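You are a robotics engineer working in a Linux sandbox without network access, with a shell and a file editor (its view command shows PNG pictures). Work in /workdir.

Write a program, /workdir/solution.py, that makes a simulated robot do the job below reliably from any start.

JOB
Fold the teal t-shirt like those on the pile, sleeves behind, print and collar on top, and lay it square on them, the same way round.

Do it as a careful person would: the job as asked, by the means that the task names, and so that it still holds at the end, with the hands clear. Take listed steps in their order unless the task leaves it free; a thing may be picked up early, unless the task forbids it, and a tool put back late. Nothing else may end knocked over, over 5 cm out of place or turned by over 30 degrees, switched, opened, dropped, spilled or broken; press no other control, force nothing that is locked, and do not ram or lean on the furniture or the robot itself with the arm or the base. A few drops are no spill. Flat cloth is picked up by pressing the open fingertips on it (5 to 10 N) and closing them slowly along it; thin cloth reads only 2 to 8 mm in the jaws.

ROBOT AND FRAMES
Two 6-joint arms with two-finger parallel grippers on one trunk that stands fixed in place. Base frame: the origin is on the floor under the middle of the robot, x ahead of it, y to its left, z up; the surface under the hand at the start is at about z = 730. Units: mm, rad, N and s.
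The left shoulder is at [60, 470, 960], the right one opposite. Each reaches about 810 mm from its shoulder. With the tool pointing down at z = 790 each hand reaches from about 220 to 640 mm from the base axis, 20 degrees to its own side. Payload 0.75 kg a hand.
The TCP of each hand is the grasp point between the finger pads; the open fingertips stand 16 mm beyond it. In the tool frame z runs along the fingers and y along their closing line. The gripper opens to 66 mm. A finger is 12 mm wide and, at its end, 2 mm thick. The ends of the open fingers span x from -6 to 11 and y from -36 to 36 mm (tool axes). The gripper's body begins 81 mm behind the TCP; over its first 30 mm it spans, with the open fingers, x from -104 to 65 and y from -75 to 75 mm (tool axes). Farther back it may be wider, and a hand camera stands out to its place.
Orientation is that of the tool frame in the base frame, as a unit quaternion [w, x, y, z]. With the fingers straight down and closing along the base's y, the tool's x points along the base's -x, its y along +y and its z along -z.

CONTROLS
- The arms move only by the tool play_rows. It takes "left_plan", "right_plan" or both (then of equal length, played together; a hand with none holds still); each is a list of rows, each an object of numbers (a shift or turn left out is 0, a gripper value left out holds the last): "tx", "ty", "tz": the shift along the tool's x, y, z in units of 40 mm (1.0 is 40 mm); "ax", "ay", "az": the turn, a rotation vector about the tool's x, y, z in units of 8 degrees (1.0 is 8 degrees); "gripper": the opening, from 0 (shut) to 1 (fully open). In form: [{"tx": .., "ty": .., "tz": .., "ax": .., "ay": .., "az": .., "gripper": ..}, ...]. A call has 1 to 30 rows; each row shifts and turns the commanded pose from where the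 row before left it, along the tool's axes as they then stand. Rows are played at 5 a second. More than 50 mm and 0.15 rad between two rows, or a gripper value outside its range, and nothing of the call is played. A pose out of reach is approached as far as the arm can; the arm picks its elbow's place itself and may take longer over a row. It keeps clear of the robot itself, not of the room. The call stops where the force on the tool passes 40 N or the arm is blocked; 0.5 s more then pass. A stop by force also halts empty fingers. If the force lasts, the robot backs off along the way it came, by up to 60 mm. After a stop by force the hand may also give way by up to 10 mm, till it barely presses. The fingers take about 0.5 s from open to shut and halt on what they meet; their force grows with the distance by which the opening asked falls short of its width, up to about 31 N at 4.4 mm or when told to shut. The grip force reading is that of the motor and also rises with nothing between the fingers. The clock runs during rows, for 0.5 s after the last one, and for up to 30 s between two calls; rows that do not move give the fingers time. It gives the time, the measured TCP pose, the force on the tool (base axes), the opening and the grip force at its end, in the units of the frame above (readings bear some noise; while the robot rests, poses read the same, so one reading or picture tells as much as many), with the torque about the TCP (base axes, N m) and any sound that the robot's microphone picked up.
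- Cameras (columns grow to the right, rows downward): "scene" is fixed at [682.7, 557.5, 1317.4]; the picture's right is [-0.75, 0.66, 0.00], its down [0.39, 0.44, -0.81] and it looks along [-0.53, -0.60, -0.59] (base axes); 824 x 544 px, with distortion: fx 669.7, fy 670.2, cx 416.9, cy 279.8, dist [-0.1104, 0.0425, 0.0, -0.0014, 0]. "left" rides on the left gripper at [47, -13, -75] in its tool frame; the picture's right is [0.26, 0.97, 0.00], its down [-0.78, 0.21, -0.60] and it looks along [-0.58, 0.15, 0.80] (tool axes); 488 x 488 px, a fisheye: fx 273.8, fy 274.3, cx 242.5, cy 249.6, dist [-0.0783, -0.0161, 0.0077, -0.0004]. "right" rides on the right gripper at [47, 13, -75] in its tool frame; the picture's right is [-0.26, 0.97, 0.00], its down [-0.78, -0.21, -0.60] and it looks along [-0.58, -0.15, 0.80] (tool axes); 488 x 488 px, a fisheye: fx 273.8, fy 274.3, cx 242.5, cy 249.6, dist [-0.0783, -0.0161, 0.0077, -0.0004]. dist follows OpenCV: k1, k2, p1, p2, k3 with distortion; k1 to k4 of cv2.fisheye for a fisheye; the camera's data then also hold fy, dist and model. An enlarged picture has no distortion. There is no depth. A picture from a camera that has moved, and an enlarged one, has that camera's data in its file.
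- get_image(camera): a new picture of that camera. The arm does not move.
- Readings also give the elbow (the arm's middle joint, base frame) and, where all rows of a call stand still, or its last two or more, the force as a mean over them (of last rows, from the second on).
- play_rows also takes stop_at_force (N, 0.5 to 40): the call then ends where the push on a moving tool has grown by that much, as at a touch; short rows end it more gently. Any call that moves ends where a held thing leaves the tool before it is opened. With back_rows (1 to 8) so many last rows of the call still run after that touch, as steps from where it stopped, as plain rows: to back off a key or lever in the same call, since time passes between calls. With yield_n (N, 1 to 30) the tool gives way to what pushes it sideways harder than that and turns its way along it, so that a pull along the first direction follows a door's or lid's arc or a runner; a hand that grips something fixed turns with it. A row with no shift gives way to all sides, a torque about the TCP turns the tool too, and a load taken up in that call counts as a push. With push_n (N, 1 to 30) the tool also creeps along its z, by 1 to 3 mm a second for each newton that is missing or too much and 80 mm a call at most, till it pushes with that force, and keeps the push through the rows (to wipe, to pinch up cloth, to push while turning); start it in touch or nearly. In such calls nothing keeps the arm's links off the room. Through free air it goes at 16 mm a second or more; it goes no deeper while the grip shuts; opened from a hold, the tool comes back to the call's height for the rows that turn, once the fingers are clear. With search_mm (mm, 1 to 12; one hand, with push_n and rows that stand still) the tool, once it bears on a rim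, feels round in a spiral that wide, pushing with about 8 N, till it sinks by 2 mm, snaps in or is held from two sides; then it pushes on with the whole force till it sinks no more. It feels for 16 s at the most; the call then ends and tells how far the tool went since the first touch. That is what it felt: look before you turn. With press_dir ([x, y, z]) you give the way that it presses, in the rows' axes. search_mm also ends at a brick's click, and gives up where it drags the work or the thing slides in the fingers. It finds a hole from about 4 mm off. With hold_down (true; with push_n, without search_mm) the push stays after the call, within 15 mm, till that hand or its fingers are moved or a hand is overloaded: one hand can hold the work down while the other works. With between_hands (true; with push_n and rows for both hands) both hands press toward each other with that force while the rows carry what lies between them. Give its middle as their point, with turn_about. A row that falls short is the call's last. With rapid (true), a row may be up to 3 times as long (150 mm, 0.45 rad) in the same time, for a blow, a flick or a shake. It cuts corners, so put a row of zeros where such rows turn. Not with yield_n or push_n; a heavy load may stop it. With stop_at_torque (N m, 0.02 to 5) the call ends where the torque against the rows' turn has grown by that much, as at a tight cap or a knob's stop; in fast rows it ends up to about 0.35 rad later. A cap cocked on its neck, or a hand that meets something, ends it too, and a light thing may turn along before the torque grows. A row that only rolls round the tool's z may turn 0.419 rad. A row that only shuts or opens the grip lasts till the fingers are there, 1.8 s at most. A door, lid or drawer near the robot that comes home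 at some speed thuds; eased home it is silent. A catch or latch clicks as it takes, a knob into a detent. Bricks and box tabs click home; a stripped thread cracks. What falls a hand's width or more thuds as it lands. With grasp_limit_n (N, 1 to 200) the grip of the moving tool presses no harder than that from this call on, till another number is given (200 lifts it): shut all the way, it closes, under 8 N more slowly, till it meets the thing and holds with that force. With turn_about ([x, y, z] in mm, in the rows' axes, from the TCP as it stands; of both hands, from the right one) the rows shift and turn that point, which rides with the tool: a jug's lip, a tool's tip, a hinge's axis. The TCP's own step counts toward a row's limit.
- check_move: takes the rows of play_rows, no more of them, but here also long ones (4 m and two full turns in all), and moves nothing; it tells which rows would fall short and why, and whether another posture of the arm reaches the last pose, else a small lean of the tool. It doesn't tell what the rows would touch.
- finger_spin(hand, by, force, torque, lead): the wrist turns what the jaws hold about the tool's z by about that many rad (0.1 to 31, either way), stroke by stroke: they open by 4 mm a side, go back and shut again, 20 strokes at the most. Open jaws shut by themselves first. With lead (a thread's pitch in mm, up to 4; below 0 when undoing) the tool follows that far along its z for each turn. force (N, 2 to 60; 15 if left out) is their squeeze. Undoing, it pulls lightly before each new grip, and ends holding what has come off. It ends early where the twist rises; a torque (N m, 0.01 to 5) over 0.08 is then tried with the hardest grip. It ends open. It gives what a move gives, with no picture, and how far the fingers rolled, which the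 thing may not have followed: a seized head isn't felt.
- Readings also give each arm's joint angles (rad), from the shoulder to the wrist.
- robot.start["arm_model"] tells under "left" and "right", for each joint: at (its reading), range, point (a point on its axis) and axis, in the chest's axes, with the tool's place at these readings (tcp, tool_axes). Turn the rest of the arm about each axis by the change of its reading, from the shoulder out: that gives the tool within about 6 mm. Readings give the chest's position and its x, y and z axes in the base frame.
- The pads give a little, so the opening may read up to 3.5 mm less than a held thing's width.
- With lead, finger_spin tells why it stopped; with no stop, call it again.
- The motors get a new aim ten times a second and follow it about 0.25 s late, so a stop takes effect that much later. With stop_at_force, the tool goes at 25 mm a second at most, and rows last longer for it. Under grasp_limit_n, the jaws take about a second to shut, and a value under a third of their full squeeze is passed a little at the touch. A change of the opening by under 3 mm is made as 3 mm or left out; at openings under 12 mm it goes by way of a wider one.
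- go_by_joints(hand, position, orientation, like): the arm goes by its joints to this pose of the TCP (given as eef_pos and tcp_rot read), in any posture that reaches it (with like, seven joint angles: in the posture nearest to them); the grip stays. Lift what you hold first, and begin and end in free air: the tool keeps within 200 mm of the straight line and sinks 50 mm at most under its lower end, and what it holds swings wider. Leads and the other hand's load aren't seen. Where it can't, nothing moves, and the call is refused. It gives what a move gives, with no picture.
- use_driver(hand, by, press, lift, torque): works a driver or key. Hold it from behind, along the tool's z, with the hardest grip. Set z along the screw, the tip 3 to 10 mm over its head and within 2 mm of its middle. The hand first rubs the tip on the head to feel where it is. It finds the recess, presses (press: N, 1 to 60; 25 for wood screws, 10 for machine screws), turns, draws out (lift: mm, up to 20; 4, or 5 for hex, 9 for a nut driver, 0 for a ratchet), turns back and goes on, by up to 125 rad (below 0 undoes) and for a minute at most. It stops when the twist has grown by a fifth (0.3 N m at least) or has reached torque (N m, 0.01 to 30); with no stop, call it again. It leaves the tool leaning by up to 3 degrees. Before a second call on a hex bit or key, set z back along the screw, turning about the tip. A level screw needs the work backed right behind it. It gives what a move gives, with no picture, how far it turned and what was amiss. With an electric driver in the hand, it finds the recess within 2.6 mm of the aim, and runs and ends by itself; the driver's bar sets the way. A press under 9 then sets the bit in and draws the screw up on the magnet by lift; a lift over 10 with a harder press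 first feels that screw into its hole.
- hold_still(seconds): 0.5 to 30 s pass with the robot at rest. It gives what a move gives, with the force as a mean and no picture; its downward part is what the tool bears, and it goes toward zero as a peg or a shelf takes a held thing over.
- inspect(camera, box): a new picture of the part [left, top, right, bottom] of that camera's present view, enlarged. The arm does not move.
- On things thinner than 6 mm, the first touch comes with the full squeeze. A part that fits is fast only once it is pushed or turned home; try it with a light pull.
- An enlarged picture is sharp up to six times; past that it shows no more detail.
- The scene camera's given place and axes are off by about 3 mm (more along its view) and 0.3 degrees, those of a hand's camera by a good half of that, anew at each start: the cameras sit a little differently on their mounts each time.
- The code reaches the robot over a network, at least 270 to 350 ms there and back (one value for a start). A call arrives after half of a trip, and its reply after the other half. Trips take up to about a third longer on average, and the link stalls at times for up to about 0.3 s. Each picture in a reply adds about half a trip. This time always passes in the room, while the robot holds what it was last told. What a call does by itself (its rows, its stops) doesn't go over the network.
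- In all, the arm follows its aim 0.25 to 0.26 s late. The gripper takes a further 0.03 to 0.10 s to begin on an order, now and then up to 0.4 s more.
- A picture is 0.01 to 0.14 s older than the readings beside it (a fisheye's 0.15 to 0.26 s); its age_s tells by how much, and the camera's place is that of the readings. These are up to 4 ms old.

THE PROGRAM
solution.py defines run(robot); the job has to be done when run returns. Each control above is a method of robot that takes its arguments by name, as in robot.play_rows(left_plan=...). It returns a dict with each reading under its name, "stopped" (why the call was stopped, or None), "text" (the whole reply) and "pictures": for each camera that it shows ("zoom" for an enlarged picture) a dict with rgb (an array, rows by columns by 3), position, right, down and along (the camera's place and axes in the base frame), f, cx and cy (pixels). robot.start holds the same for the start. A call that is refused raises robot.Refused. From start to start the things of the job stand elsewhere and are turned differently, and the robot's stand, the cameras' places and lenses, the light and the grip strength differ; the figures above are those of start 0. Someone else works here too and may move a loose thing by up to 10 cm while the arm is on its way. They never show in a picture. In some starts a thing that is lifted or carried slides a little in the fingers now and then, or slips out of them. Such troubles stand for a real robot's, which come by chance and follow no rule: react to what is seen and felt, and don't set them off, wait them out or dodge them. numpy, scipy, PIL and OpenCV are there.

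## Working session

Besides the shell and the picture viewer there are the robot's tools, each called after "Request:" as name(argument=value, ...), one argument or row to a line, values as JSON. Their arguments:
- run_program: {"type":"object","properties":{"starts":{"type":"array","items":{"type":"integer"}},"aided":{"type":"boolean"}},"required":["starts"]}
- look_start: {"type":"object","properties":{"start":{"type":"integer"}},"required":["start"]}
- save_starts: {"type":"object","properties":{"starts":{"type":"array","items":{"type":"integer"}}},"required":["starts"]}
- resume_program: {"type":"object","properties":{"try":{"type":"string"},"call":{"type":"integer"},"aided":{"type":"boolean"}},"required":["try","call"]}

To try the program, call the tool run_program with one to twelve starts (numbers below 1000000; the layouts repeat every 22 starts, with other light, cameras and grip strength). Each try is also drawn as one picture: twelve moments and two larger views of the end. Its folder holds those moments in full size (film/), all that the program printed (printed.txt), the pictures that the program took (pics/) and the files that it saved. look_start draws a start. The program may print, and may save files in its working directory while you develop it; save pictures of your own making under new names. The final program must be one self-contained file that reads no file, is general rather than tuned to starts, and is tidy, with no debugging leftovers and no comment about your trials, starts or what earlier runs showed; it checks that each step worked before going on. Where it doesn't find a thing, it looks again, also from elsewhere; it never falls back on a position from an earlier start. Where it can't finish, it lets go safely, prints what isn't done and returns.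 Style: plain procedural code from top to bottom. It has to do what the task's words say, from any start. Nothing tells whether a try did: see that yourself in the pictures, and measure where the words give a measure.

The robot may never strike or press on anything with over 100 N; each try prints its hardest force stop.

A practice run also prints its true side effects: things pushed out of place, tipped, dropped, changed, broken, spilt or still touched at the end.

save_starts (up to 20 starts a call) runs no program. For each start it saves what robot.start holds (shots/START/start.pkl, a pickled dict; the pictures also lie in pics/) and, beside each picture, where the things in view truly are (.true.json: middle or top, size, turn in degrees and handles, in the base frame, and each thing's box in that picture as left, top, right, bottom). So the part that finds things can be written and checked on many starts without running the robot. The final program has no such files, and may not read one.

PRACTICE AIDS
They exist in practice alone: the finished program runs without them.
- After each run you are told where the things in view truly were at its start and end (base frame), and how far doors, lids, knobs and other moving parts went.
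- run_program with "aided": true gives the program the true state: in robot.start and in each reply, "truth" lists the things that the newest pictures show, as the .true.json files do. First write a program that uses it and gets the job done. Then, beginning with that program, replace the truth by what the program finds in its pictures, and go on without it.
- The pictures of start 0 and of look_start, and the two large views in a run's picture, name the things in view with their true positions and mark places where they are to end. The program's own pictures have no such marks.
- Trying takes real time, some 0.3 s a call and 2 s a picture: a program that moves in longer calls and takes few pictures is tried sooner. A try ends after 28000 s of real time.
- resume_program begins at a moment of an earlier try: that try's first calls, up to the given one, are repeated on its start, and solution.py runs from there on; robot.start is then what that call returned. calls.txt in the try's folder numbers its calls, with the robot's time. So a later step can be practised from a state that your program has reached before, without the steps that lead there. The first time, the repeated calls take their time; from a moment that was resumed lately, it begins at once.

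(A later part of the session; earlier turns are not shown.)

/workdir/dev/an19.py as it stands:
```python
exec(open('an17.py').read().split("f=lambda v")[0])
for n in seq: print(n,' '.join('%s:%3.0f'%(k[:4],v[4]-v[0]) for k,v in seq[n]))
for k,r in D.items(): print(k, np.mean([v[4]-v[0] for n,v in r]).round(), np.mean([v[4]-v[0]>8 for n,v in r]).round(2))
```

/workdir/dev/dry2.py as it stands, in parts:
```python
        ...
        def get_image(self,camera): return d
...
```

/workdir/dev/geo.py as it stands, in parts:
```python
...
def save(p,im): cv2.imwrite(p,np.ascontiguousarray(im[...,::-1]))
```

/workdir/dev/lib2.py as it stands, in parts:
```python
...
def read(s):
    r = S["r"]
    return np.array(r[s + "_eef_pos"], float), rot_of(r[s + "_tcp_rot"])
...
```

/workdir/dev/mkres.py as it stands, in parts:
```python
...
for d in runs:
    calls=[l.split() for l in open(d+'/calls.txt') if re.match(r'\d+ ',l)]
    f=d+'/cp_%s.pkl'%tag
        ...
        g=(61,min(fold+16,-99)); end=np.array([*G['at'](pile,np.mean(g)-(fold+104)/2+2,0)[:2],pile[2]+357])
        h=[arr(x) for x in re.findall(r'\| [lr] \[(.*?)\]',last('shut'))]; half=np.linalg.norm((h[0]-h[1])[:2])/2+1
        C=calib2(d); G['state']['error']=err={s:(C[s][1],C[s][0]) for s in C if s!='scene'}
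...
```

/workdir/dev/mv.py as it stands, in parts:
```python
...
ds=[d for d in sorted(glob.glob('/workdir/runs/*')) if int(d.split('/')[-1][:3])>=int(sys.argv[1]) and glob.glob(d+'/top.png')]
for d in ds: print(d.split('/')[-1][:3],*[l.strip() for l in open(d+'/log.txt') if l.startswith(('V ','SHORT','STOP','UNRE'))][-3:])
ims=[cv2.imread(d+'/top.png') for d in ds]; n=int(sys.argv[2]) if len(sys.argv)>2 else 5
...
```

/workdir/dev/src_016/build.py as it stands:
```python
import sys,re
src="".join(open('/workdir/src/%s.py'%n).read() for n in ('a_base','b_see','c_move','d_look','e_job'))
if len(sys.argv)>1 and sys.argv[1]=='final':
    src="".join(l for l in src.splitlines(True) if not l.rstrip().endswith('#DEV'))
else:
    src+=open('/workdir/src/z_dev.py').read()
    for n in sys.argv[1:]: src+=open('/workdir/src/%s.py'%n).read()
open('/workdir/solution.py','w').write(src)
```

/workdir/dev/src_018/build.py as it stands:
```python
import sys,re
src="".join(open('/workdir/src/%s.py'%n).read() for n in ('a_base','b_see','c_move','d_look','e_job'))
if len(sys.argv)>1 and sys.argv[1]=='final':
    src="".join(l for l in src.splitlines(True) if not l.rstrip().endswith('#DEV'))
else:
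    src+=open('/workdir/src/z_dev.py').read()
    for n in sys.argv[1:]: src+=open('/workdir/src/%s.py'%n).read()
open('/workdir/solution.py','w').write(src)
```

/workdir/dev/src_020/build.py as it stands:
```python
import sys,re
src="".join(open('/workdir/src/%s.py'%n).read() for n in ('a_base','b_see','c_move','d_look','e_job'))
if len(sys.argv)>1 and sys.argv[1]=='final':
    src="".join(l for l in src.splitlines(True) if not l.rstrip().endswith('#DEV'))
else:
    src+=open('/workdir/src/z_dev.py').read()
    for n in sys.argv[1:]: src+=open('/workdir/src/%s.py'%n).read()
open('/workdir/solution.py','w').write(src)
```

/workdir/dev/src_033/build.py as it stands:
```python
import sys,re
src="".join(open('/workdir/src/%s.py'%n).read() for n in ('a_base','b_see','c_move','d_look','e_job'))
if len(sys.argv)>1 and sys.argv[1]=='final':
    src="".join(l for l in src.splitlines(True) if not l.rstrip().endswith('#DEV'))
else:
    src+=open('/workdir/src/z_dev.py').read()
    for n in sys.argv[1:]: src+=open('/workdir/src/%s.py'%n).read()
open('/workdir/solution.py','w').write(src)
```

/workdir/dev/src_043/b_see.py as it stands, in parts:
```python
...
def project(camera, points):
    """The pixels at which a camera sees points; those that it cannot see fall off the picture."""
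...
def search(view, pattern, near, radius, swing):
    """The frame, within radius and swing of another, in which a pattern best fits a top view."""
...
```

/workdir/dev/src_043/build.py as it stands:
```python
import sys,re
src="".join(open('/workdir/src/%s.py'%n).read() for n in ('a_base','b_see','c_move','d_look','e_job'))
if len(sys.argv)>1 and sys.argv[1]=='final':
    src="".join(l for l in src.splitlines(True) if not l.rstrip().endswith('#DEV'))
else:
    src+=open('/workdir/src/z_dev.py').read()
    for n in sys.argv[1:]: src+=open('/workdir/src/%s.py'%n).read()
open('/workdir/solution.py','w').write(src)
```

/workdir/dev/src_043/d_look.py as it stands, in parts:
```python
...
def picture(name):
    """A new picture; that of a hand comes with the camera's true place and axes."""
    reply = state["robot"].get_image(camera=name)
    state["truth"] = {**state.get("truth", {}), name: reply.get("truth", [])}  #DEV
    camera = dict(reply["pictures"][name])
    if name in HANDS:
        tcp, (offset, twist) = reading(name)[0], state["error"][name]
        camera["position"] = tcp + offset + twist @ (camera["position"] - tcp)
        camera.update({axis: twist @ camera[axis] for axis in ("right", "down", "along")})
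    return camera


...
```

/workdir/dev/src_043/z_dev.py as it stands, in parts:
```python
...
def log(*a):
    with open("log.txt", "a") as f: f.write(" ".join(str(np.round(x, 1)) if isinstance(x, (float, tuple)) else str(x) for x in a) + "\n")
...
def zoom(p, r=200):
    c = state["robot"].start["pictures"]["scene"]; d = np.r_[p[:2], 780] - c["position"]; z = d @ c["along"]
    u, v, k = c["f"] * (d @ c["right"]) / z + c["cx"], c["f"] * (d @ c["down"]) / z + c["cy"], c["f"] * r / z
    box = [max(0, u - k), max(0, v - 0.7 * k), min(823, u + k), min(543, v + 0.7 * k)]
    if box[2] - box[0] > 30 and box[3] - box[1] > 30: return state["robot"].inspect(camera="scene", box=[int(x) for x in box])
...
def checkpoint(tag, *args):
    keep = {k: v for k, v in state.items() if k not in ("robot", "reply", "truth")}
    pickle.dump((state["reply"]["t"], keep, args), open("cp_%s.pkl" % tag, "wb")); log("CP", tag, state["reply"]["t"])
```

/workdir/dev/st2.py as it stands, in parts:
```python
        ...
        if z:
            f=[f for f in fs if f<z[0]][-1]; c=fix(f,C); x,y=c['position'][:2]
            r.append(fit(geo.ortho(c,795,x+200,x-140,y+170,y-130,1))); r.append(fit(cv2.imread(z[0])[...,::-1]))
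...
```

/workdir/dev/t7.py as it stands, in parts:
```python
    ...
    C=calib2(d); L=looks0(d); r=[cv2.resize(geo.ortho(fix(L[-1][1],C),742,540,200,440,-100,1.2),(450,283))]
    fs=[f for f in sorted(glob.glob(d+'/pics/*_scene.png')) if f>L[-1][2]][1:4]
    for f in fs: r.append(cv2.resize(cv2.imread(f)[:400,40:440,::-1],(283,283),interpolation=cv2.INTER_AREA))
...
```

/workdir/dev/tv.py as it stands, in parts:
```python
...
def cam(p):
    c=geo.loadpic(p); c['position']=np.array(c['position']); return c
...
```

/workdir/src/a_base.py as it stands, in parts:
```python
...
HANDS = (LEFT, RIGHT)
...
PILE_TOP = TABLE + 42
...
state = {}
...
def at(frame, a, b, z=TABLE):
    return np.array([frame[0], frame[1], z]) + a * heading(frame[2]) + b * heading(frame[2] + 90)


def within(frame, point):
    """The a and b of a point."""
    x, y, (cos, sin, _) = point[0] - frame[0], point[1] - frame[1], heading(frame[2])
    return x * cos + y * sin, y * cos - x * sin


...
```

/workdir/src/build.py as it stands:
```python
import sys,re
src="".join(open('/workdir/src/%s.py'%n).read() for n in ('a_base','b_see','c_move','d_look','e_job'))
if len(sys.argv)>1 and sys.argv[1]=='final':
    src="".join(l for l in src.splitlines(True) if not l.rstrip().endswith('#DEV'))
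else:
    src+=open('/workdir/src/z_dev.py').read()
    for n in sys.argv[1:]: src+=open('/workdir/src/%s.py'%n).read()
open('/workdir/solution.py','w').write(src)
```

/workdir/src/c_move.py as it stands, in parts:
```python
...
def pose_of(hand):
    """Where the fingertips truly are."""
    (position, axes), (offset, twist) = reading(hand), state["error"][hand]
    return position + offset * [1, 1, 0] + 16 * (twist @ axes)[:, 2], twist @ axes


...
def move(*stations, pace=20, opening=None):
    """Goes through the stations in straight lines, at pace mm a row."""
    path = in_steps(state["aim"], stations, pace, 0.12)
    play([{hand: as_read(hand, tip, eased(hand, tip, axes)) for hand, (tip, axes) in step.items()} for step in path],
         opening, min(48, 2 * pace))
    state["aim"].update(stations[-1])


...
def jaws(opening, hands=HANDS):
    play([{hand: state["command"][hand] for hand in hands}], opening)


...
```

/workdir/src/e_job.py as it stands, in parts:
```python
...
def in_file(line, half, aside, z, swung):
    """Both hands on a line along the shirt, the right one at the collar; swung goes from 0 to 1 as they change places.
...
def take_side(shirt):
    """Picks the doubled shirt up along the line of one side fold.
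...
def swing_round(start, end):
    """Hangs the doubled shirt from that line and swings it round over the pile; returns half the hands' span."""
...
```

View /workdir/pics/m.png

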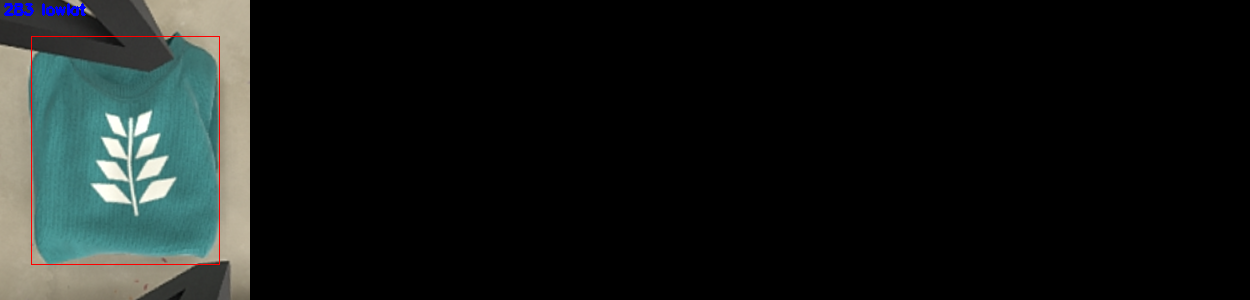

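```bash
cd /workdir/dev; cat > hang.py <<'E'
from st2 import *
import re
ims=[]
for d in sys.argv[1:]:
    L=open(d+'/log.txt').read(); t=float(re.search(r'CP lay ([\d.]+)',L).group(1))
    calls=[l.split() for l in open(d+'/calls.txt') if re.match(r'\d+ ',l)]
    n=int(min((c for c in calls if c[3]=='get_image'),key=lambda c:abs(float(c[1])-t))[0])
    f=sorted(glob.glob(d+'/pics/*_scene.png')); k=[int(c[0]) for c in calls if c[3]=='get_image']
    f=min(f,key=lambda x:abs(int(x.split('/')[-1][:3])-n)); c=cam(f)
    P=[np.array(x.split(),float) for x in re.findall(r'\| [lr] \[(.*?)\]',re.search(r'^turned.*',L,re.M).group(0))]
    p=(P[0]+P[1])/2-[0,0,190]; u,v,ok=geo.project(c,p[None]); r=c['f']*230/np.linalg.norm(p-c['position'])
    M=np.array([[r/130,0,u[0]-r],[0,r/130,v[0]-r]]); im=cv2.warpAffine(c['rgb'],M,(260,260),flags=cv2.WARP_INVERSE_MAP|cv2.INTER_AREA)
    cv2.putText(im,d.split('start')[1],(3,14),0,0.5,(255,0,0),2); ims.append(im)
while len(ims)%6: ims.append(ims[0]*0)
geo.save('/workdir/pics/m.png',np.vstack([np.hstack(ims[i:i+6]) for i in range(0,len(ims),6)]))
E
python3 hang.py ../runs/044_* ../runs/046_*
```

```text
(no output)
```

View /workdir/pics/m.png

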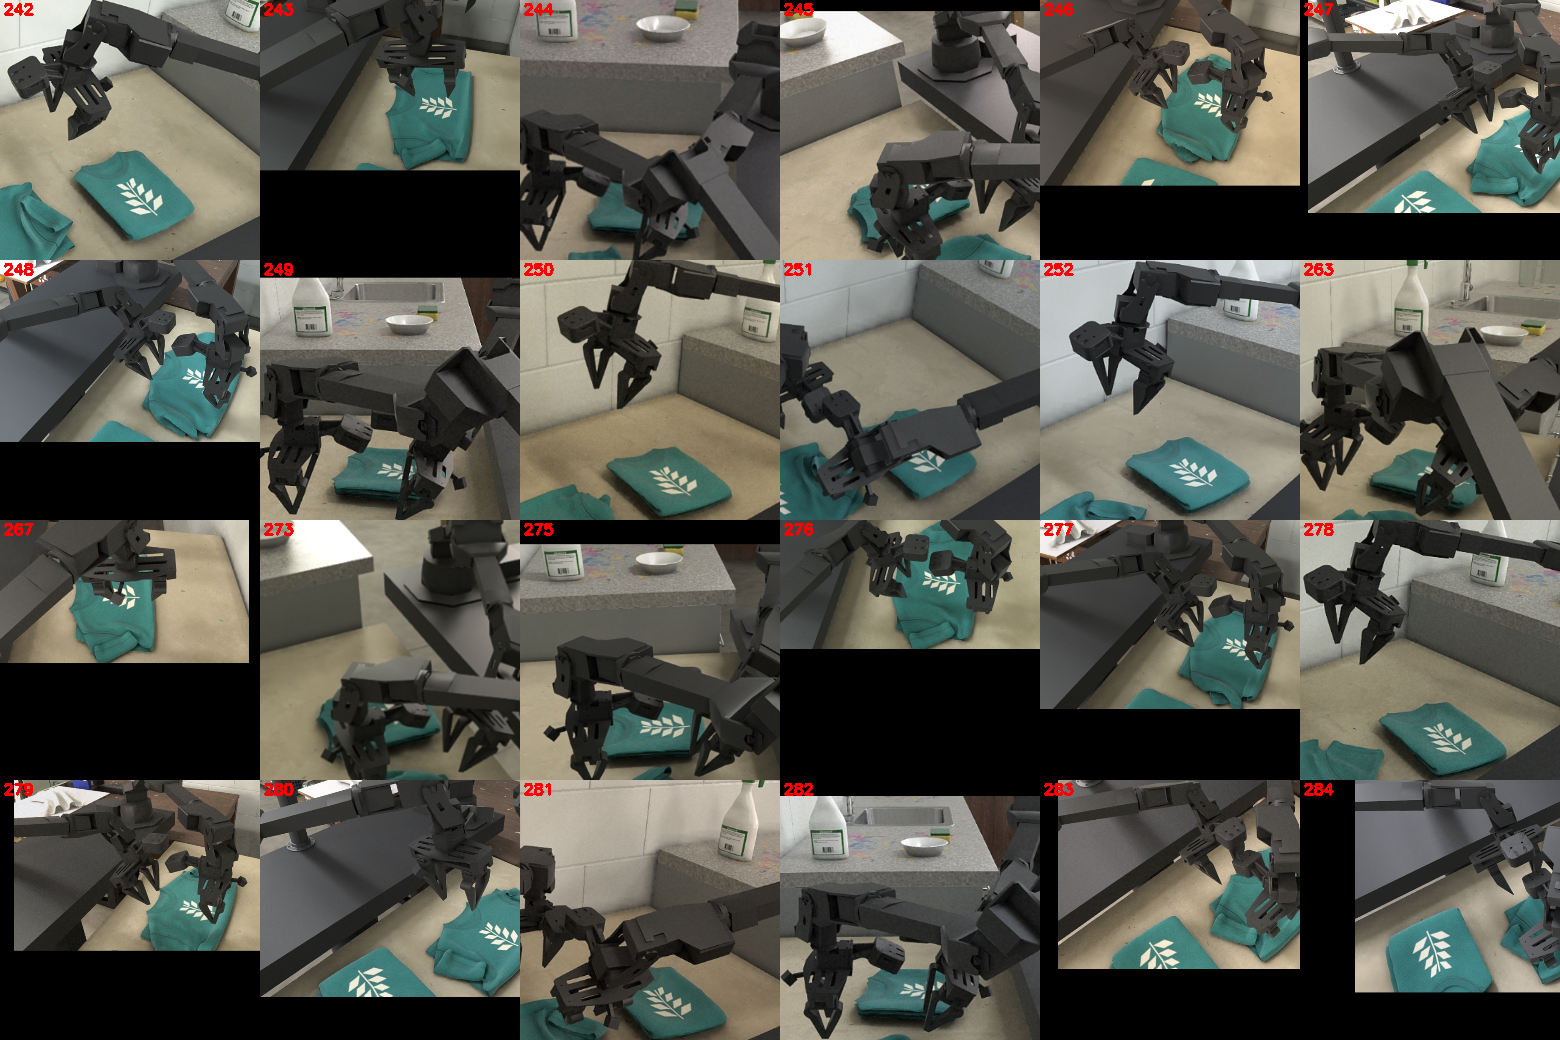

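```bash
cd /workdir/dev; python3 - <<'E'
s=open('hang.py').read()
s=s.replace("f=min(f,key=lambda x:abs(int(x.split('/')[-1][:3])-n))","z=sorted(glob.glob(d+'/pics/*zoom.png'))[0]; f=[x for x in f if x<z][-3]")
open('hang.py','w').write(s)
E
python3 hang.py ../runs/044_* ../runs/046_*
```

```text
(no output)
```

View /workdir/pics/m.png

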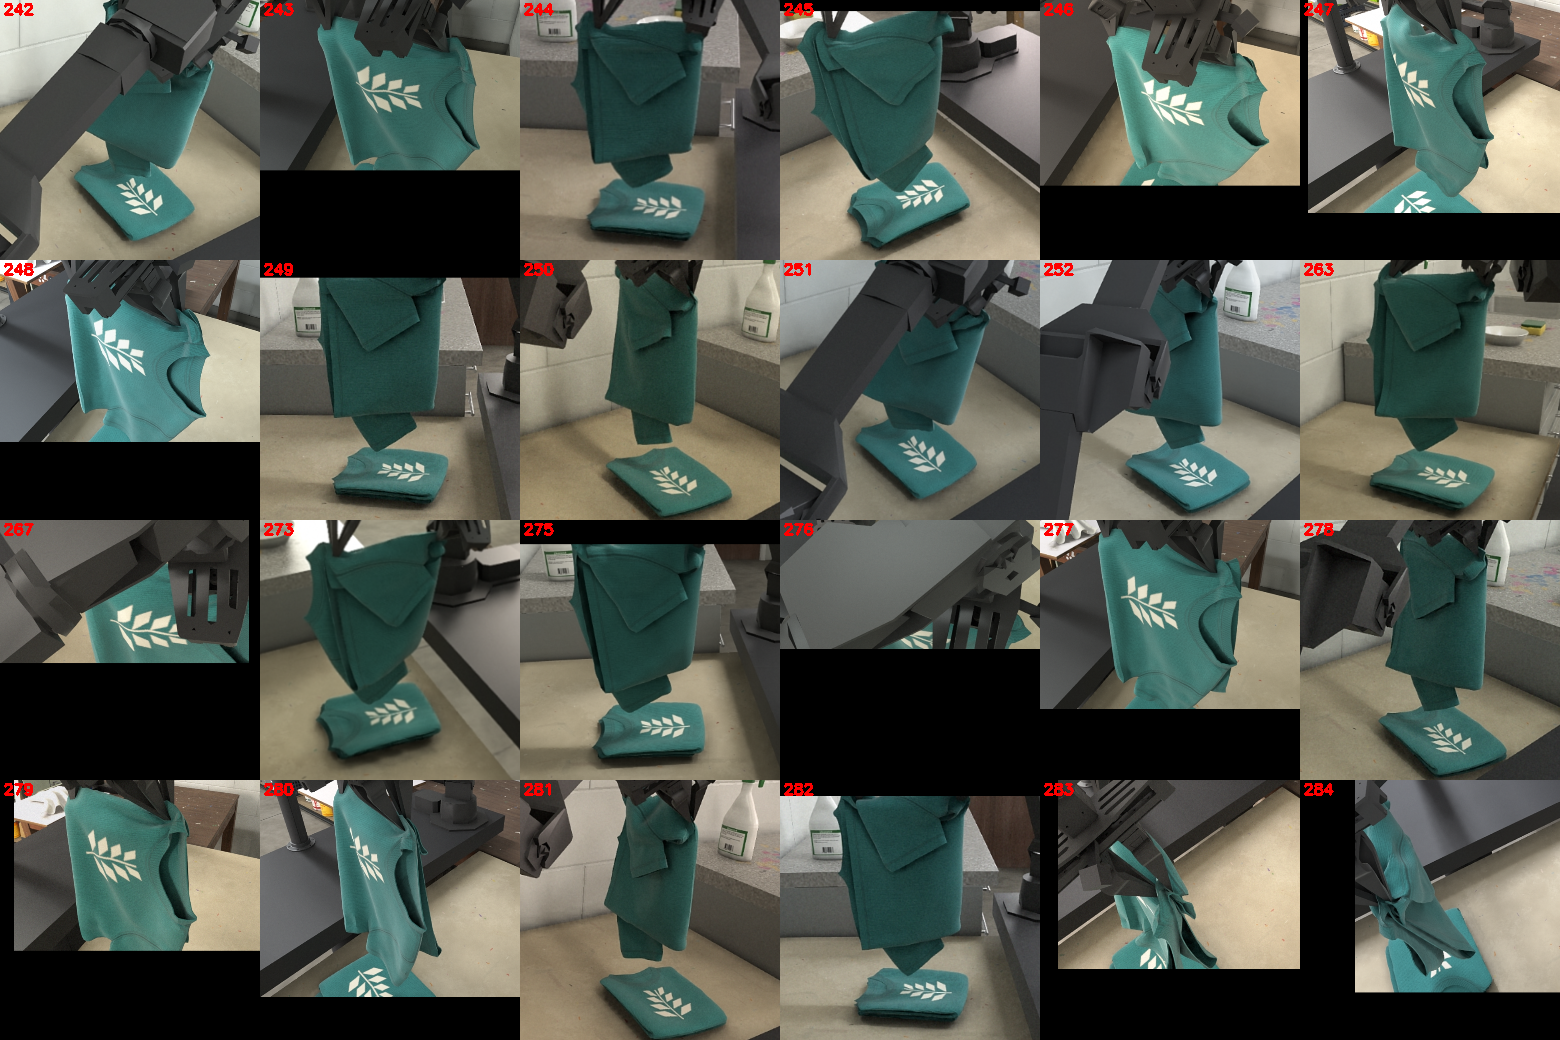

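```bash
cd /workdir/dev; grep -n "TO_AND_FRO =" -A2 ../runs/041_start200/solution.py;  grep -n "TO_AND_FRO =" -A2 $(ls -d ../runs/034_* | head -1)/solution.py; K=-1 N=8 python3 top.py ../runs/034_* ../runs/041_*; python3 -c "
import cv2; im=cv2.imread('/workdir/pics/m.png'); cv2.imwrite('/workdir/pics/m.png',cv2.resize(im,None,fx=0.8,fy=0.8,interpolation=cv2.INTER_AREA))"
```

```text
705:TO_AND_FRO = [((36, 335), (38, 335)), ((-1, 266), (-5, 280)), ((-68, 238), (-68, 236)), ((-99, 186), (-110, 188)),
706-              ((-92, 168), (-101, 170)), ((31, 62), (30, 62)), ((78, 22), (78, 22))]
707-
705:TO_AND_FRO = [((36, 335), (38, 335)), ((-5, 266), (-5, 280)), ((-71, 238), (-68, 236)), ((-99, 186), (-110, 188)),
706-              ((-92, 168), (-101, 170)), ((31, 62), (30, 62)), ((78, 22), (78, 22))]
707-
```

View /workdir/pics/m.png

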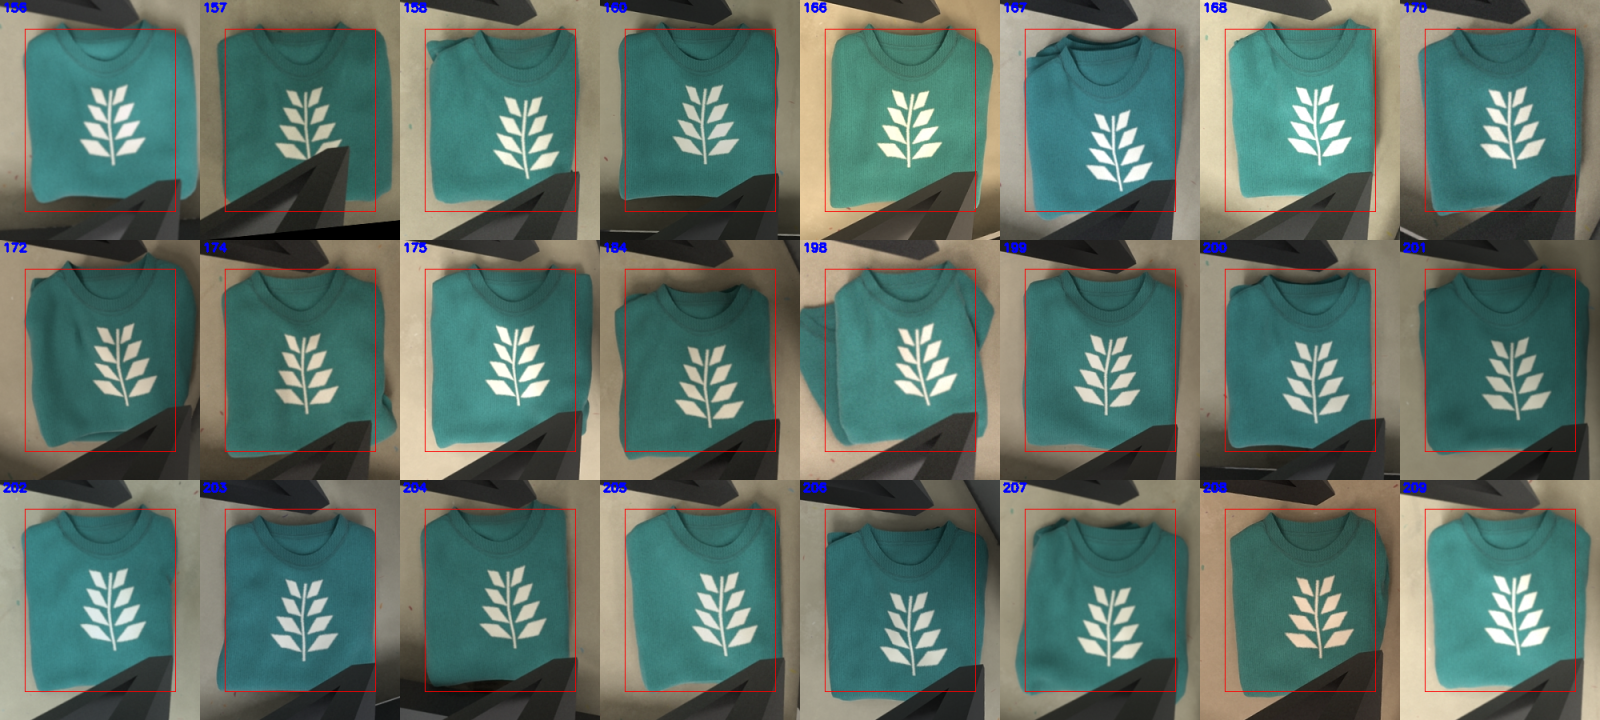

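```bash
cd /workdir/dev; python3 an17.py ../runs/042_* | head -38 | grep -v within | cut -c1-118; grep -n "^R0\|^L0\|^BACK" ../runs/042_start214/solution.py
```

```text
                 nearA     farA      nearB     farB      hemB      slvB      neck      L              R
flat   24 mean -108   89  111   74 -103  -82  101  -82   51   13   40   21  108    5  -87   87   16   69   76   22
          sd     11    6   15   15   15   12   15   17   16   20   13    8    7    9    3    2    2    3    2    4
arc    24 mean -108   87  112   75 -102  -82  103  -81   52   14   41   21  110    7  -87   85   18   69   76   22
          sd     11    7   16   17   14   14   14   18   14   18   12    8    6    7    3    2    4    3    2    4
steep  24 mean -109   88  112   73 -108  -67  109  -65   51   30   38   22  108    5  -87   86   15   68   76   22
          sd     11    7   17   16   10    9   17   19   15   14   13    9    7    9    3    2    2    3    2    3
long   24 mean -108   89  113   72 -110  -73  100  -82   53   16   28   62  108    5  -87   87   15   69   76   22
          sd     11    7   17   17    9    9   12   11   15   18   18   12    7    8    3    2    2    3    2    3
base   24 mean -109   89  112   73 -105  -80  102  -79   52   14   39   20  108    6  -87   87   15   68   75   22
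          sd     11    7   16   17   14   10   15   19   17   18   13    7    7    8    3    2    2    3    2    3
low    24 mean -108   88  113   72 -112  -70  101  -78   49   15   23   72  107    5  -87   86   16   69   76   21
          sd     11    7   17   17    9    7   10    9   15   16   13   10    8    9    3    2    2    3    2    4
fast   24 mean -109   89  113   73 -101  -79  103  -80   57   13   42   23  109    6  -87   87   16   69   76   22
          sd     10    7   16   17   14   14   10   12   16   18   10    9    7    8    3    2    2    3    2    3
nearB ['210', '211', '212', '213', '214', '215', '216', '217', '218', '219', '220', '229']
flat     -73  -68 |  -75  -78 | -106 -107 |  -94  -78 |  -86 -102 |  -75  -92 |  -68  -65 |  -81  -86 |  -88  -76 |  -
arc      -76  -59 |  -89 -106 |  -64 -118 |  -86 -112 |  -81  -86 |  -77  -89 |  -73  -64 |  -80  -85 |  -84  -76 |  -
steep    -74  -70 |  -66  -75 |  -66  -63 |  -74  -79 |  -54  -71 |  -53  -77 |  -57  -69 |  -80  -58 |  -82  -58 |  -
long     -85  -70 |  -79  -73 |  -76  -97 |  -74  -67 |  -81  -83 |  -66  -63 |  -67  -55 |  -71  -74 |  -86  -81 |  -
base     -86  -75 |  -80  -79 |  -64 -106 |  -77  -87 |  -89  -85 |  -88  -91 |  -64  -74 |  -84  -71 |  -82  -77 |  -
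low      -74  -82 |  -76  -77 |  -76  -78 |  -76  -73 |  -74  -76 |  -53  -55 |  -70  -70 |  -68  -61 |  -72  -68 |  -
fast     -58  -64 |  -73  -86 |  -55  -95 |  -58  -99 |  -91 -114 |  -86  -95 |  -73  -67 |  -86  -62 |  -73  -74 |  -
farB ['210', '211', '212', '213', '214', '215', '216', '217', '218', '219', '220', '229']
flat    -100  -85 |  -96  -60 |  -85  -66 |  -81  -82 | -101 -109 |  -96  -55 |  -86  -58 | -101  -93 |  -76  -75 |  -
arc     -108  -78 |  -93  -56 |  -64  -54 |  -78  -81 | -101 -104 |  -96  -58 |  -60  -82 | -100 -101 |  -73  -74 |  -
steep   -103  -80 |  -60  -57 |  -59  -40 |  -71  -75 |  -57  -78 |  -38  -33 |  -62  -59 | -102  -60 |  -67  -70 |  -
long     -88  -96 |  -61  -95 |  -90  -77 |  -90  -91 |  -81  -85 |  -81  -71 |  -59  -61 |  -69  -83 |  -98  -85 |  -
base     -99  -83 |  -96  -54 |  -83  -64 |  -80  -74 |  -75 -103 | -100  -73 |  -82  -76 | -106  -60 |  -73  -72 | -1
low      -90  -91 |  -62  -61 |  -75  -77 |  -81  -84 |  -90  -80 |  -73  -71 |  -82  -61 |  -72  -73 |  -75  -82 |  -
fast     -87  -89 |  -55  -60 |  -88  -67 |  -89  -84 |  -95 -100 |  -96  -79 |  -91  -75 |  -68  -69 |  -71  -75 |  -
1001:BACK = [(30, 62), (78, 22)]
1002:R0 = [(44, 335), (1, 280), (-62, 236), (-104, 188), (-95, 170)]; L0 = [(42, 335), (5, 266), (-62, 238), (-93, 186), (-86, 168)]
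```

```bash
cd /workdir/src; cat > z_multi.py <<'E'

TAIL = [(26, 64, 62, 0), (73, 30, 22, 0)]
HEAD = [(150, 317, 317, 0)]
VARS = {
 "base": HEAD + [(110, 237, 237, 0), (70, 219, 213, 0), (-107, 213, 207, 0), (-112, 186, 186, 0), (-101, 167, 167, 0)] + TAIL,
 "low": HEAD + [(110, 229, 229, 0), (70, 206, 206, 0), (-107, 198, 198, 0), (-112, 180, 180, 0), (-101, 162, 162, 0)] + TAIL,
 "lowL": HEAD + [(110, 228, 237, 0), (70, 200, 213, 0), (-112, 192, 207, 0), (-117, 178, 186, 0), (-105, 162, 167, 0)] + TAIL,
 "lower": HEAD + [(110, 220, 226, 0), (70, 186, 198, 0), (-122, 178, 192, 0), (-122, 170, 178, 0), (-105, 158, 164, 0)] + TAIL,
 "rise": HEAD + [(110, 220, 226, 0), (70, 186, 198, 0), (-80, 182, 194, 0), (-116, 204, 210, 0), (-116, 184, 186, 0), (-103, 165, 167, 0)] + TAIL,
 "slope": HEAD + [(110, 275, 275, 0), (30, 250, 255, 0), (-20, 215, 222, 0), (-116, 188, 198, 0), (-116, 176, 182, 0), (-103, 162, 166, 0)] + TAIL,
}
REPEAT = 2
def shape(tag, k):
    rep = state["robot"].get_image(camera="scene"); S = state["pile"]
    t = [a for a in rep.get("truth", []) if a["name"] == "teal t-shirt"]
    s = sorted([(a["centre"][2], np.r_[a["centre"][:2], a["yaw"] + 90]) for a in rep.get("truth", []) if a["name"].startswith("folded")], key=lambda v: -v[0])
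    if s and s[0][0] > 755: S = s[0][1]
    cv2.imwrite("lay_%02d_%s.png" % (k, tag), picture("left")["rgb"][..., ::-1])
    if t:
        t = t[0]; ab = np.array([within(S, q) for q in t["corners"]])
        log("V", tag, np.hstack([*[ab[np.argmax(ab @ np.array(w))] for w in ((-1, 1), (1, 1), (-1, -1), (1, -1))], *[within(S, p) for p in t["own_corners"][1:3]], within(S, t["neck"]),
            *[np.r_[within(S, pose_of(h)[0]), pose_of(h)[0][2] - PILE_TOP] for h in HANDS], S - state["pile"]]).round().astype(int).tolist())
def fold_onto_pile(shirt):
    start, end = take_side(shirt)
    half = swing_round(start, end); state.pop("trail")
    checkpoint("multi", end, half)
    rng = np.random.default_rng(int(abs(end[0]) * 1000))
    for k, name in enumerate([n for _ in range(REPEAT) for n in rng.permutation(list(VARS))]):
        stations = [{hand: in_file(np.array([*at(end, da, 0)[:2], end[2]]), half, b, PILE_TOP + h, 1)[hand] for hand, h in zip(HANDS, (hl, hr))} for b, hl, hr, da in VARS[name]]
        move(*stations, pace=16); shape(name, k)
        move(*[in_file(end, half, b, PILE_TOP + h, 1) for b, h in ((50, 130), (30, 300), (60, 375))], pace=28); jaws(0)
    raise SystemExit
def tell(tag): pass
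_run = run
def run(robot):
    try: _run(robot)
    except SystemExit: pass
E
python3 build.py z_multi
```

```text
(no output)
```

Request:
run_program(
  starts=[276,280,283,284,267,245,251,277,279,286,288,292],
  aided=true,
)

```text
start 276: the program ran to its end; ended at 404 s after 184 calls; force stops 0; side effects: tee pile was pushed out of place; tee is still touched; picture: runs/049_start276/film.png
truly, at the start (base frame, mm): teal t-shirt middle [456.0, 154.0, 732.0], its own corners (two of the hem, then the upper outer ends) [[250.0, -44.0, 732.0], [203.0, 286.0, 732.0], [534.0, 420.0, 733.0], [605.0, -80.0, 733.0]], the middle of its top edge [657.0, 182.0, 732.0], 100% lying open; folded teal t-shirt middle [384.0, -312.0, 761.0], turned -115.0 degrees; folded teal t-shirt middle [389.0, -318.0, 740.0], turned -118.0 degrees
truly, at the end (base frame, mm): teal t-shirt middle [396.0, -108.0, 1021.0], its own corners (two of the hem, then the upper outer ends) [[491.0, -92.0, 1076.0], [467.0, -91.0, 895.0], [440.0, -110.0, 813.0], [429.0, -88.0, 990.0]], the middle of its top edge [511.0, -122.0, 1069.0], 9% lying open; folded teal t-shirt middle [389.0, -164.0, 761.0], turned -94.0 degrees; folded teal t-shirt middle [401.0, -190.0, 740.0], turned -96.0 degrees

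start 280: the program ran to its end; ended at 412 s after 185 calls; force stops 0; side effects: tee pile was pushed out of place; tee is still touched; picture: runs/049_start280/film.png
truly, at the start (base frame, mm): teal t-shirt middle [458.0, 129.0, 732.0], its own corners (two of the hem, then the upper outer ends) [[192.0, 26.0, 732.0], [275.0, 348.0, 732.0], [632.0, 345.0, 733.0], [506.0, -144.0, 733.0]], the middle of its top edge [654.0, 79.0, 732.0], 100% lying open; folded teal t-shirt middle [359.0, -337.0, 761.0], turned -58.0 degrees; folded teal t-shirt middle [371.0, -342.0, 740.0], turned -61.0 degrees
truly, at the end (base frame, mm): teal t-shirt middle [350.0, -108.0, 1025.0], its own corners (two of the hem, then the upper outer ends) [[440.0, -98.0, 1071.0], [438.0, -91.0, 904.0], [400.0, -120.0, 816.0], [367.0, -93.0, 1008.0]], the middle of its top edge [464.0, -123.0, 1068.0], 9% lying open; folded teal t-shirt middle [348.0, -158.0, 761.0], turned -97.0 degrees; folded teal t-shirt middle [354.0, -184.0, 740.0], turned -98.0 degrees

start 283: the program ran to its end; ended at 412 s after 188 calls; force stops 0; side effects: tee pile was pushed out of place; tee is still touched; picture: runs/049_start283/film.png
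truly, at the start (base frame, mm): teal t-shirt middle [472.0, 106.0, 732.0], its own corners (two of the hem, then the upper outer ends) [[262.0, -87.0, 732.0], [223.0, 244.0, 732.0], [557.0, 370.0, 733.0], [616.0, -132.0, 733.0]], the middle of its top edge [673.0, 129.0, 732.0], 100% lying open; folded teal t-shirt middle [434.0, -321.0, 761.0], turned -74.0 degrees; folded teal t-shirt middle [447.0, -320.0, 740.0], turned -76.0 degrees
truly, at the end (base frame, mm): teal t-shirt middle [389.0, -110.0, 1027.0], its own corners (two of the hem, then the upper outer ends) [[493.0, -102.0, 1081.0], [448.0, -75.0, 891.0], [419.0, -118.0, 815.0], [413.0, -92.0, 1008.0]], the middle of its top edge [508.0, -125.0, 1064.0], 10% lying open; folded teal t-shirt middle [394.0, -157.0, 761.0], turned -95.0 degrees; folded teal t-shirt middle [405.0, -182.0, 740.0], turned -97.0 degrees

start 284: the program ran to its end; ended at 395 s after 184 calls; force stops 0; side effects: tee pile was pushed out of place; tee is still touched; picture: runs/049_start284/film.png
truly, at the start (base frame, mm): teal t-shirt middle [438.0, 57.0, 732.0], its own corners (two of the hem, then the upper outer ends) [[207.0, -111.0, 732.0], [206.0, 222.0, 732.0], [552.0, 310.0, 733.0], [553.0, -194.0, 733.0]], the middle of its top edge [641.0, 58.0, 732.0], 100% lying open; folded teal t-shirt middle [347.0, -303.0, 761.0], turned -74.0 degrees; folded teal t-shirt middle [360.0, -302.0, 740.0], turned -77.0 degrees
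truly, at the end (base frame, mm): teal t-shirt middle [380.0, -103.0, 1021.0], its own corners (two of the hem, then the upper outer ends) [[480.0, -94.0, 1123.0], [446.0, -69.0, 888.0], [435.0, -88.0, 815.0], [418.0, -84.0, 1004.0]], the middle of its top edge [489.0, -97.0, 1076.0], 10% lying open; folded teal t-shirt middle [367.0, -163.0, 761.0], turned -93.0 degrees; folded teal t-shirt middle [374.0, -184.0, 740.0], turned -93.0 degrees

start 267: the program ran to its end; ended at 424 s after 186 calls; force stops 0; side effects: tee pile was pushed out of place; tee is still touched; picture: runs/049_start267/film.png
truly, at the start (base frame, mm): teal t-shirt middle [459.0, 137.0, 732.0], its own corners (two of the hem, then the upper outer ends) [[206.0, 5.0, 732.0], [254.0, 335.0, 732.0], [609.0, 371.0, 733.0], [537.0, -129.0, 733.0]], the middle of its top edge [660.0, 108.0, 732.0], 100% lying open
truly, at the end (base frame, mm): teal t-shirt middle [439.0, -96.0, 1035.0], its own corners (two of the hem, then the upper outer ends) [[536.0, -85.0, 1089.0], [522.0, -87.0, 905.0], [498.0, -109.0, 828.0], [454.0, -77.0, 1015.0]], the middle of its top edge [544.0, -117.0, 1089.0], 9% lying open; folded teal t-shirt middle [435.0, -144.0, 761.0], turned -103.0 degrees; folded teal t-shirt middle [442.0, -172.0, 740.0], turned -102.0 degrees

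start 245: the program ran to its end; ended at 413 s after 196 calls; force stops 0; side effects: tee pile was pushed out of place; tee is still touched; picture: runs/049_start245/film.png
truly, at the start (base frame, mm): teal t-shirt middle [459.0, 137.0, 732.0], its own corners (two of the hem, then the upper outer ends) [[206.0, 5.0, 732.0], [254.0, 335.0, 732.0], [609.0, 371.0, 733.0], [537.0, -129.0, 733.0]], the middle of its top edge [660.0, 108.0, 732.0], 100% lying open; folded teal t-shirt middle [484.0, -367.0, 761.0], turned -97.0 degrees; folded teal t-shirt middle [493.0, -382.0, 740.0], turned -100.0 degrees
truly, at the end (base frame, mm): teal t-shirt middle [410.0, -108.0, 1029.0], its own corners (two of the hem, then the upper outer ends) [[500.0, -95.0, 1120.0], [491.0, -83.0, 908.0], [464.0, -122.0, 819.0], [428.0, -93.0, 1013.0]], the middle of its top edge [518.0, -129.0, 1079.0], 10% lying open; folded teal t-shirt middle [406.0, -155.0, 761.0], turned -100.0 degrees; folded teal t-shirt middle [420.0, -184.0, 740.0], turned -99.0 degrees

start 251: the program ran to its end; ended at 406 s after 183 calls; force stops 0; side effects: tee pile was pushed out of place; tee is still touched; picture: runs/049_start251/film.png
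truly, at the start (base frame, mm): teal t-shirt middle [475.0, 129.0, 732.0], its own corners (two of the hem, then the upper outer ends) [[267.0, -67.0, 732.0], [224.0, 264.0, 732.0], [556.0, 394.0, 733.0], [622.0, -106.0, 733.0]], the middle of its top edge [676.0, 155.0, 732.0], 100% lying open; folded teal t-shirt middle [436.0, -325.0, 761.0], turned -78.0 degrees; folded teal t-shirt middle [450.0, -324.0, 740.0], turned -81.0 degrees
truly, at the end (base frame, mm): teal t-shirt middle [386.0, -93.0, 1025.0], its own corners (two of the hem, then the upper outer ends) [[479.0, -71.0, 1096.0], [479.0, -62.0, 903.0], [451.0, -95.0, 819.0], [400.0, -72.0, 1005.0]], the middle of its top edge [495.0, -100.0, 1081.0], 10% lying open; folded teal t-shirt middle [377.0, -149.0, 761.0], turned -87.0 degrees; folded teal t-shirt middle [393.0, -168.0, 740.0], turned -89.0 degrees
truly, parts that move: top sink counter drawer slides from 0 (shut) to 475 (open) mm: 0 at the start, 0 to 0 on the way, 0 at the end; second sink counter drawer slides from 0 (shut) to 475 (open) mm: 0 at the start, 0 to 0 on the way, 0 at the end

start 277: the program ran to its end; ended at 399 s after 184 calls; force stops 0; side effects: tee pile was pushed out of place; tee is still touched; picture: runs/049_start277/film.png
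truly, at the start (base frame, mm): teal t-shirt middle [452.0, 151.0, 732.0], its own corners (two of the hem, then the upper outer ends) [[242.0, -42.0, 732.0], [202.0, 289.0, 732.0], [536.0, 415.0, 733.0], [596.0, -86.0, 733.0]], the middle of its top edge [653.0, 175.0, 732.0], 100% lying open; folded teal t-shirt middle [436.0, -301.0, 761.0], turned -75.0 degrees; folded teal t-shirt middle [449.0, -300.0, 740.0], turned -77.0 degrees
truly, at the end (base frame, mm): teal t-shirt middle [393.0, -128.0, 1023.0], its own corners (two of the hem, then the upper outer ends) [[507.0, -125.0, 1093.0], [457.0, -95.0, 877.0], [424.0, -135.0, 811.0], [415.0, -109.0, 1010.0]], the middle of its top edge [508.0, -138.0, 1060.0], 9% lying open; folded teal t-shirt middle [385.0, -176.0, 761.0], turned -99.0 degrees; folded teal t-shirt middle [395.0, -202.0, 740.0], turned -101.0 degrees

start 279: the program ran to its end; ended at 412 s after 186 calls; force stops 0; side effects: tee pile was pushed out of place; tee is still touched; picture: runs/049_start279/film.png
truly, at the start (base frame, mm): teal t-shirt middle [456.0, 175.0, 732.0], its own corners (two of the hem, then the upper outer ends) [[221.0, 14.0, 732.0], [228.0, 347.0, 732.0], [577.0, 425.0, 733.0], [565.0, -80.0, 733.0]], the middle of its top edge [659.0, 170.0, 732.0], 100% lying open; folded teal t-shirt middle [395.0, -294.0, 761.0], turned -100.0 degrees; folded teal t-shirt middle [403.0, -309.0, 740.0], turned -102.0 degrees
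truly, at the end (base frame, mm): teal t-shirt middle [402.0, -120.0, 1019.0], its own corners (two of the hem, then the upper outer ends) [[488.0, -112.0, 1082.0], [498.0, -108.0, 900.0], [470.0, -128.0, 814.0], [429.0, -102.0, 1001.0]], the middle of its top edge [509.0, -135.0, 1077.0], 10% lying open; folded teal t-shirt middle [388.0, -165.0, 761.0], turned -98.0 degrees; folded teal t-shirt middle [397.0, -194.0, 740.0], turned -98.0 degrees

start 286: the program ran to its end; ended at 436 s after 197 calls; force stops 0; side effects: tee pile was pushed out of place; tee is still touched; picture: runs/049_start286/film.png
truly, at the start (base frame, mm): teal t-shirt middle [442.0, 136.0, 732.0], its own corners (two of the hem, then the upper outer ends) [[184.0, 13.0, 732.0], [244.0, 341.0, 732.0], [600.0, 364.0, 733.0], [510.0, -133.0, 733.0]], the middle of its top edge [642.0, 100.0, 732.0], 100% lying open; folded teal t-shirt middle [444.0, -310.0, 761.0], turned -88.0 degrees; folded teal t-shirt middle [455.0, -317.0, 740.0], turned -91.0 degrees
truly, at the end (base frame, mm): teal t-shirt middle [384.0, -95.0, 1030.0], its own corners (two of the hem, then the upper outer ends) [[475.0, -71.0, 1090.0], [465.0, -66.0, 903.0], [439.0, -100.0, 819.0], [394.0, -70.0, 1015.0]], the middle of its top edge [495.0, -98.0, 1078.0], 10% lying open; folded teal t-shirt middle [382.0, -149.0, 761.0], turned -88.0 degrees; folded teal t-shirt middle [399.0, -171.0, 740.0], turned -92.0 degrees

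start 288: the program ran to its end; ended at 397 s after 183 calls; force stops 0; side effects: tee pile was pushed out of place; tee is still touched; picture: runs/049_start288/film.png
truly, at the start (base frame, mm): teal t-shirt middle [415.0, 166.0, 732.0], its own corners (two of the hem, then the upper outer ends) [[188.0, -7.0, 732.0], [179.0, 326.0, 732.0], [523.0, 422.0, 733.0], [537.0, -83.0, 733.0]], the middle of its top edge [618.0, 172.0, 732.0], 100% lying open; folded teal t-shirt middle [310.0, -302.0, 761.0], turned -85.0 degrees; folded teal t-shirt middle [324.0, -307.0, 740.0], turned -88.0 degrees
truly, at the end (base frame, mm): teal t-shirt middle [352.0, -109.0, 1035.0], its own corners (two of the hem, then the upper outer ends) [[459.0, -107.0, 1109.0], [426.0, -96.0, 894.0], [388.0, -120.0, 822.0], [373.0, -100.0, 1014.0]], the middle of its top edge [466.0, -132.0, 1074.0], 8% lying open; folded teal t-shirt middle [344.0, -166.0, 761.0], turned -101.0 degrees; folded teal t-shirt middle [348.0, -192.0, 740.0], turned -102.0 degrees

start 292: the program ran to its end; ended at 397 s after 187 calls; force stops 0; side effects: tee pile was pushed out of place; tee is still touched; picture: runs/049_start292/film.png
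truly, at the start (base frame, mm): teal t-shirt middle [485.0, 154.0, 732.0], its own corners (two of the hem, then the upper outer ends) [[214.0, 64.0, 732.0], [313.0, 382.0, 732.0], [670.0, 361.0, 733.0], [519.0, -121.0, 733.0]], the middle of its top edge [678.0, 94.0, 732.0], 100% lying open; folded teal t-shirt middle [320.0, -328.0, 761.0], turned -83.0 degrees; folded teal t-shirt middle [333.0, -330.0, 740.0], turned -85.0 degrees
truly, at the end (base frame, mm): teal t-shirt middle [364.0, -103.0, 1023.0], its own corners (two of the hem, then the upper outer ends) [[469.0, -90.0, 1102.0], [458.0, -81.0, 900.0], [409.0, -102.0, 811.0], [390.0, -85.0, 1007.0]], the middle of its top edge [468.0, -110.0, 1070.0], 9% lying open; folded teal t-shirt middle [360.0, -160.0, 761.0], turned -95.0 degrees; folded teal t-shirt middle [368.0, -184.0, 740.0], turned -96.0 degrees
```

```bash
cd /workdir/dev; python3 an17.py ../runs/049_* | head -19 | grep -v within | cut -c1-88; python3 an19.py ../runs/049_* | tail -6; cat > ml.py <<'E'
import glob,cv2,numpy as np,sys
ds=sorted(glob.glob('/workdir/runs/%s_*'%sys.argv[1])); cols=[]
for d in ds:
    fs=sorted(glob.glob(d+'/lay_*.png'),key=lambda f:(f.split('_')[-1],f)); col=[]
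    for f in fs:
        im=cv2.resize(cv2.imread(f)[80:260,20:260],(132,99),interpolation=cv2.INTER_AREA); cv2.putText(im,f.split('lay_')[1][:-4],(2,10),0,0.35,(0,0,255),1); col.append(im)
    cv2.putText(col[0],d[-3:],(100,10),0,0.4,(255,0,0),1); cols.append(np.vstack(col))
h=max(c.shape[0] for c in cols); cv2.imwrite('/workdir/pics/m.png',np.hstack([np.pad(c,((0,h-c.shape[0]),(0,0),(0,0))) for c in cols]))
E
python3 ml.py 049; grep -c "UNREACH\|SHORT" ../runs/049_*/log.txt | tr '\n' ' '
```

```text
                 nearA     farA      nearB     farB      hemB      slvB      neck      L
slope  24 mean -111   80  114   64 -107  -81  102  -89   61   -6   26   57  108    5  -8
          sd      6    6   12   13    7    7    8    5   13   11   13    6    5    6    
rise   24 mean -110   80  112   65 -110  -87   96  -97   59  -18   26   40  107    4  -8
          sd      7    7   13   13    7    8    9    5   12   10   12    7    5    7    
lowL   24 mean -111   80  115   64 -105  -83  100  -96   67  -17   37   46  109    5  -8
          sd      6    7   12   12    6    9    7    5   12   11   12    8    6    7    
low    24 mean -111   80  110   67 -110  -80   99  -86   54    1   21   59  107    4  -8
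          sd      7    7   11   13    7    9   10    8   11    9   12    8    6    7    
lower  24 mean -110   79  115   64 -105  -79  105  -87   64   -1   33   59  109    5  -8
          sd      6    7   12   12    7    8    8    5   13    9   13    9    5    7    
base   24 mean -111   79  111   66 -108  -92   96  -92   47   -7   15   44  107    4  -8
          sd      7    7   12   14    7    7   10    9   12   12   11    7    5    6    
slope 3.0 0.25
rise 1.0 0.12
lowL 6.0 0.38
low 1.0 0.17
lower 5.0 0.25
base 3.0 0.29
../runs/049_start245/log.txt:0 ../runs/049_start251/log.txt:0 ../runs/049_start267/log.txt:0 ../runs/049_start276/log.txt:0 ../runs/049_start277/log.txt:0 ../runs/049_start279/log.txt:0 ../runs/049_start280/log.txt:0 ../runs/049_start283/log.txt:0 ../runs/049_start284/log.txt:0 ../runs/049_start286/log.txt:0 ../runs/049_start288/log.txt:0 ../runs/049_start292/log.txt:0 
```

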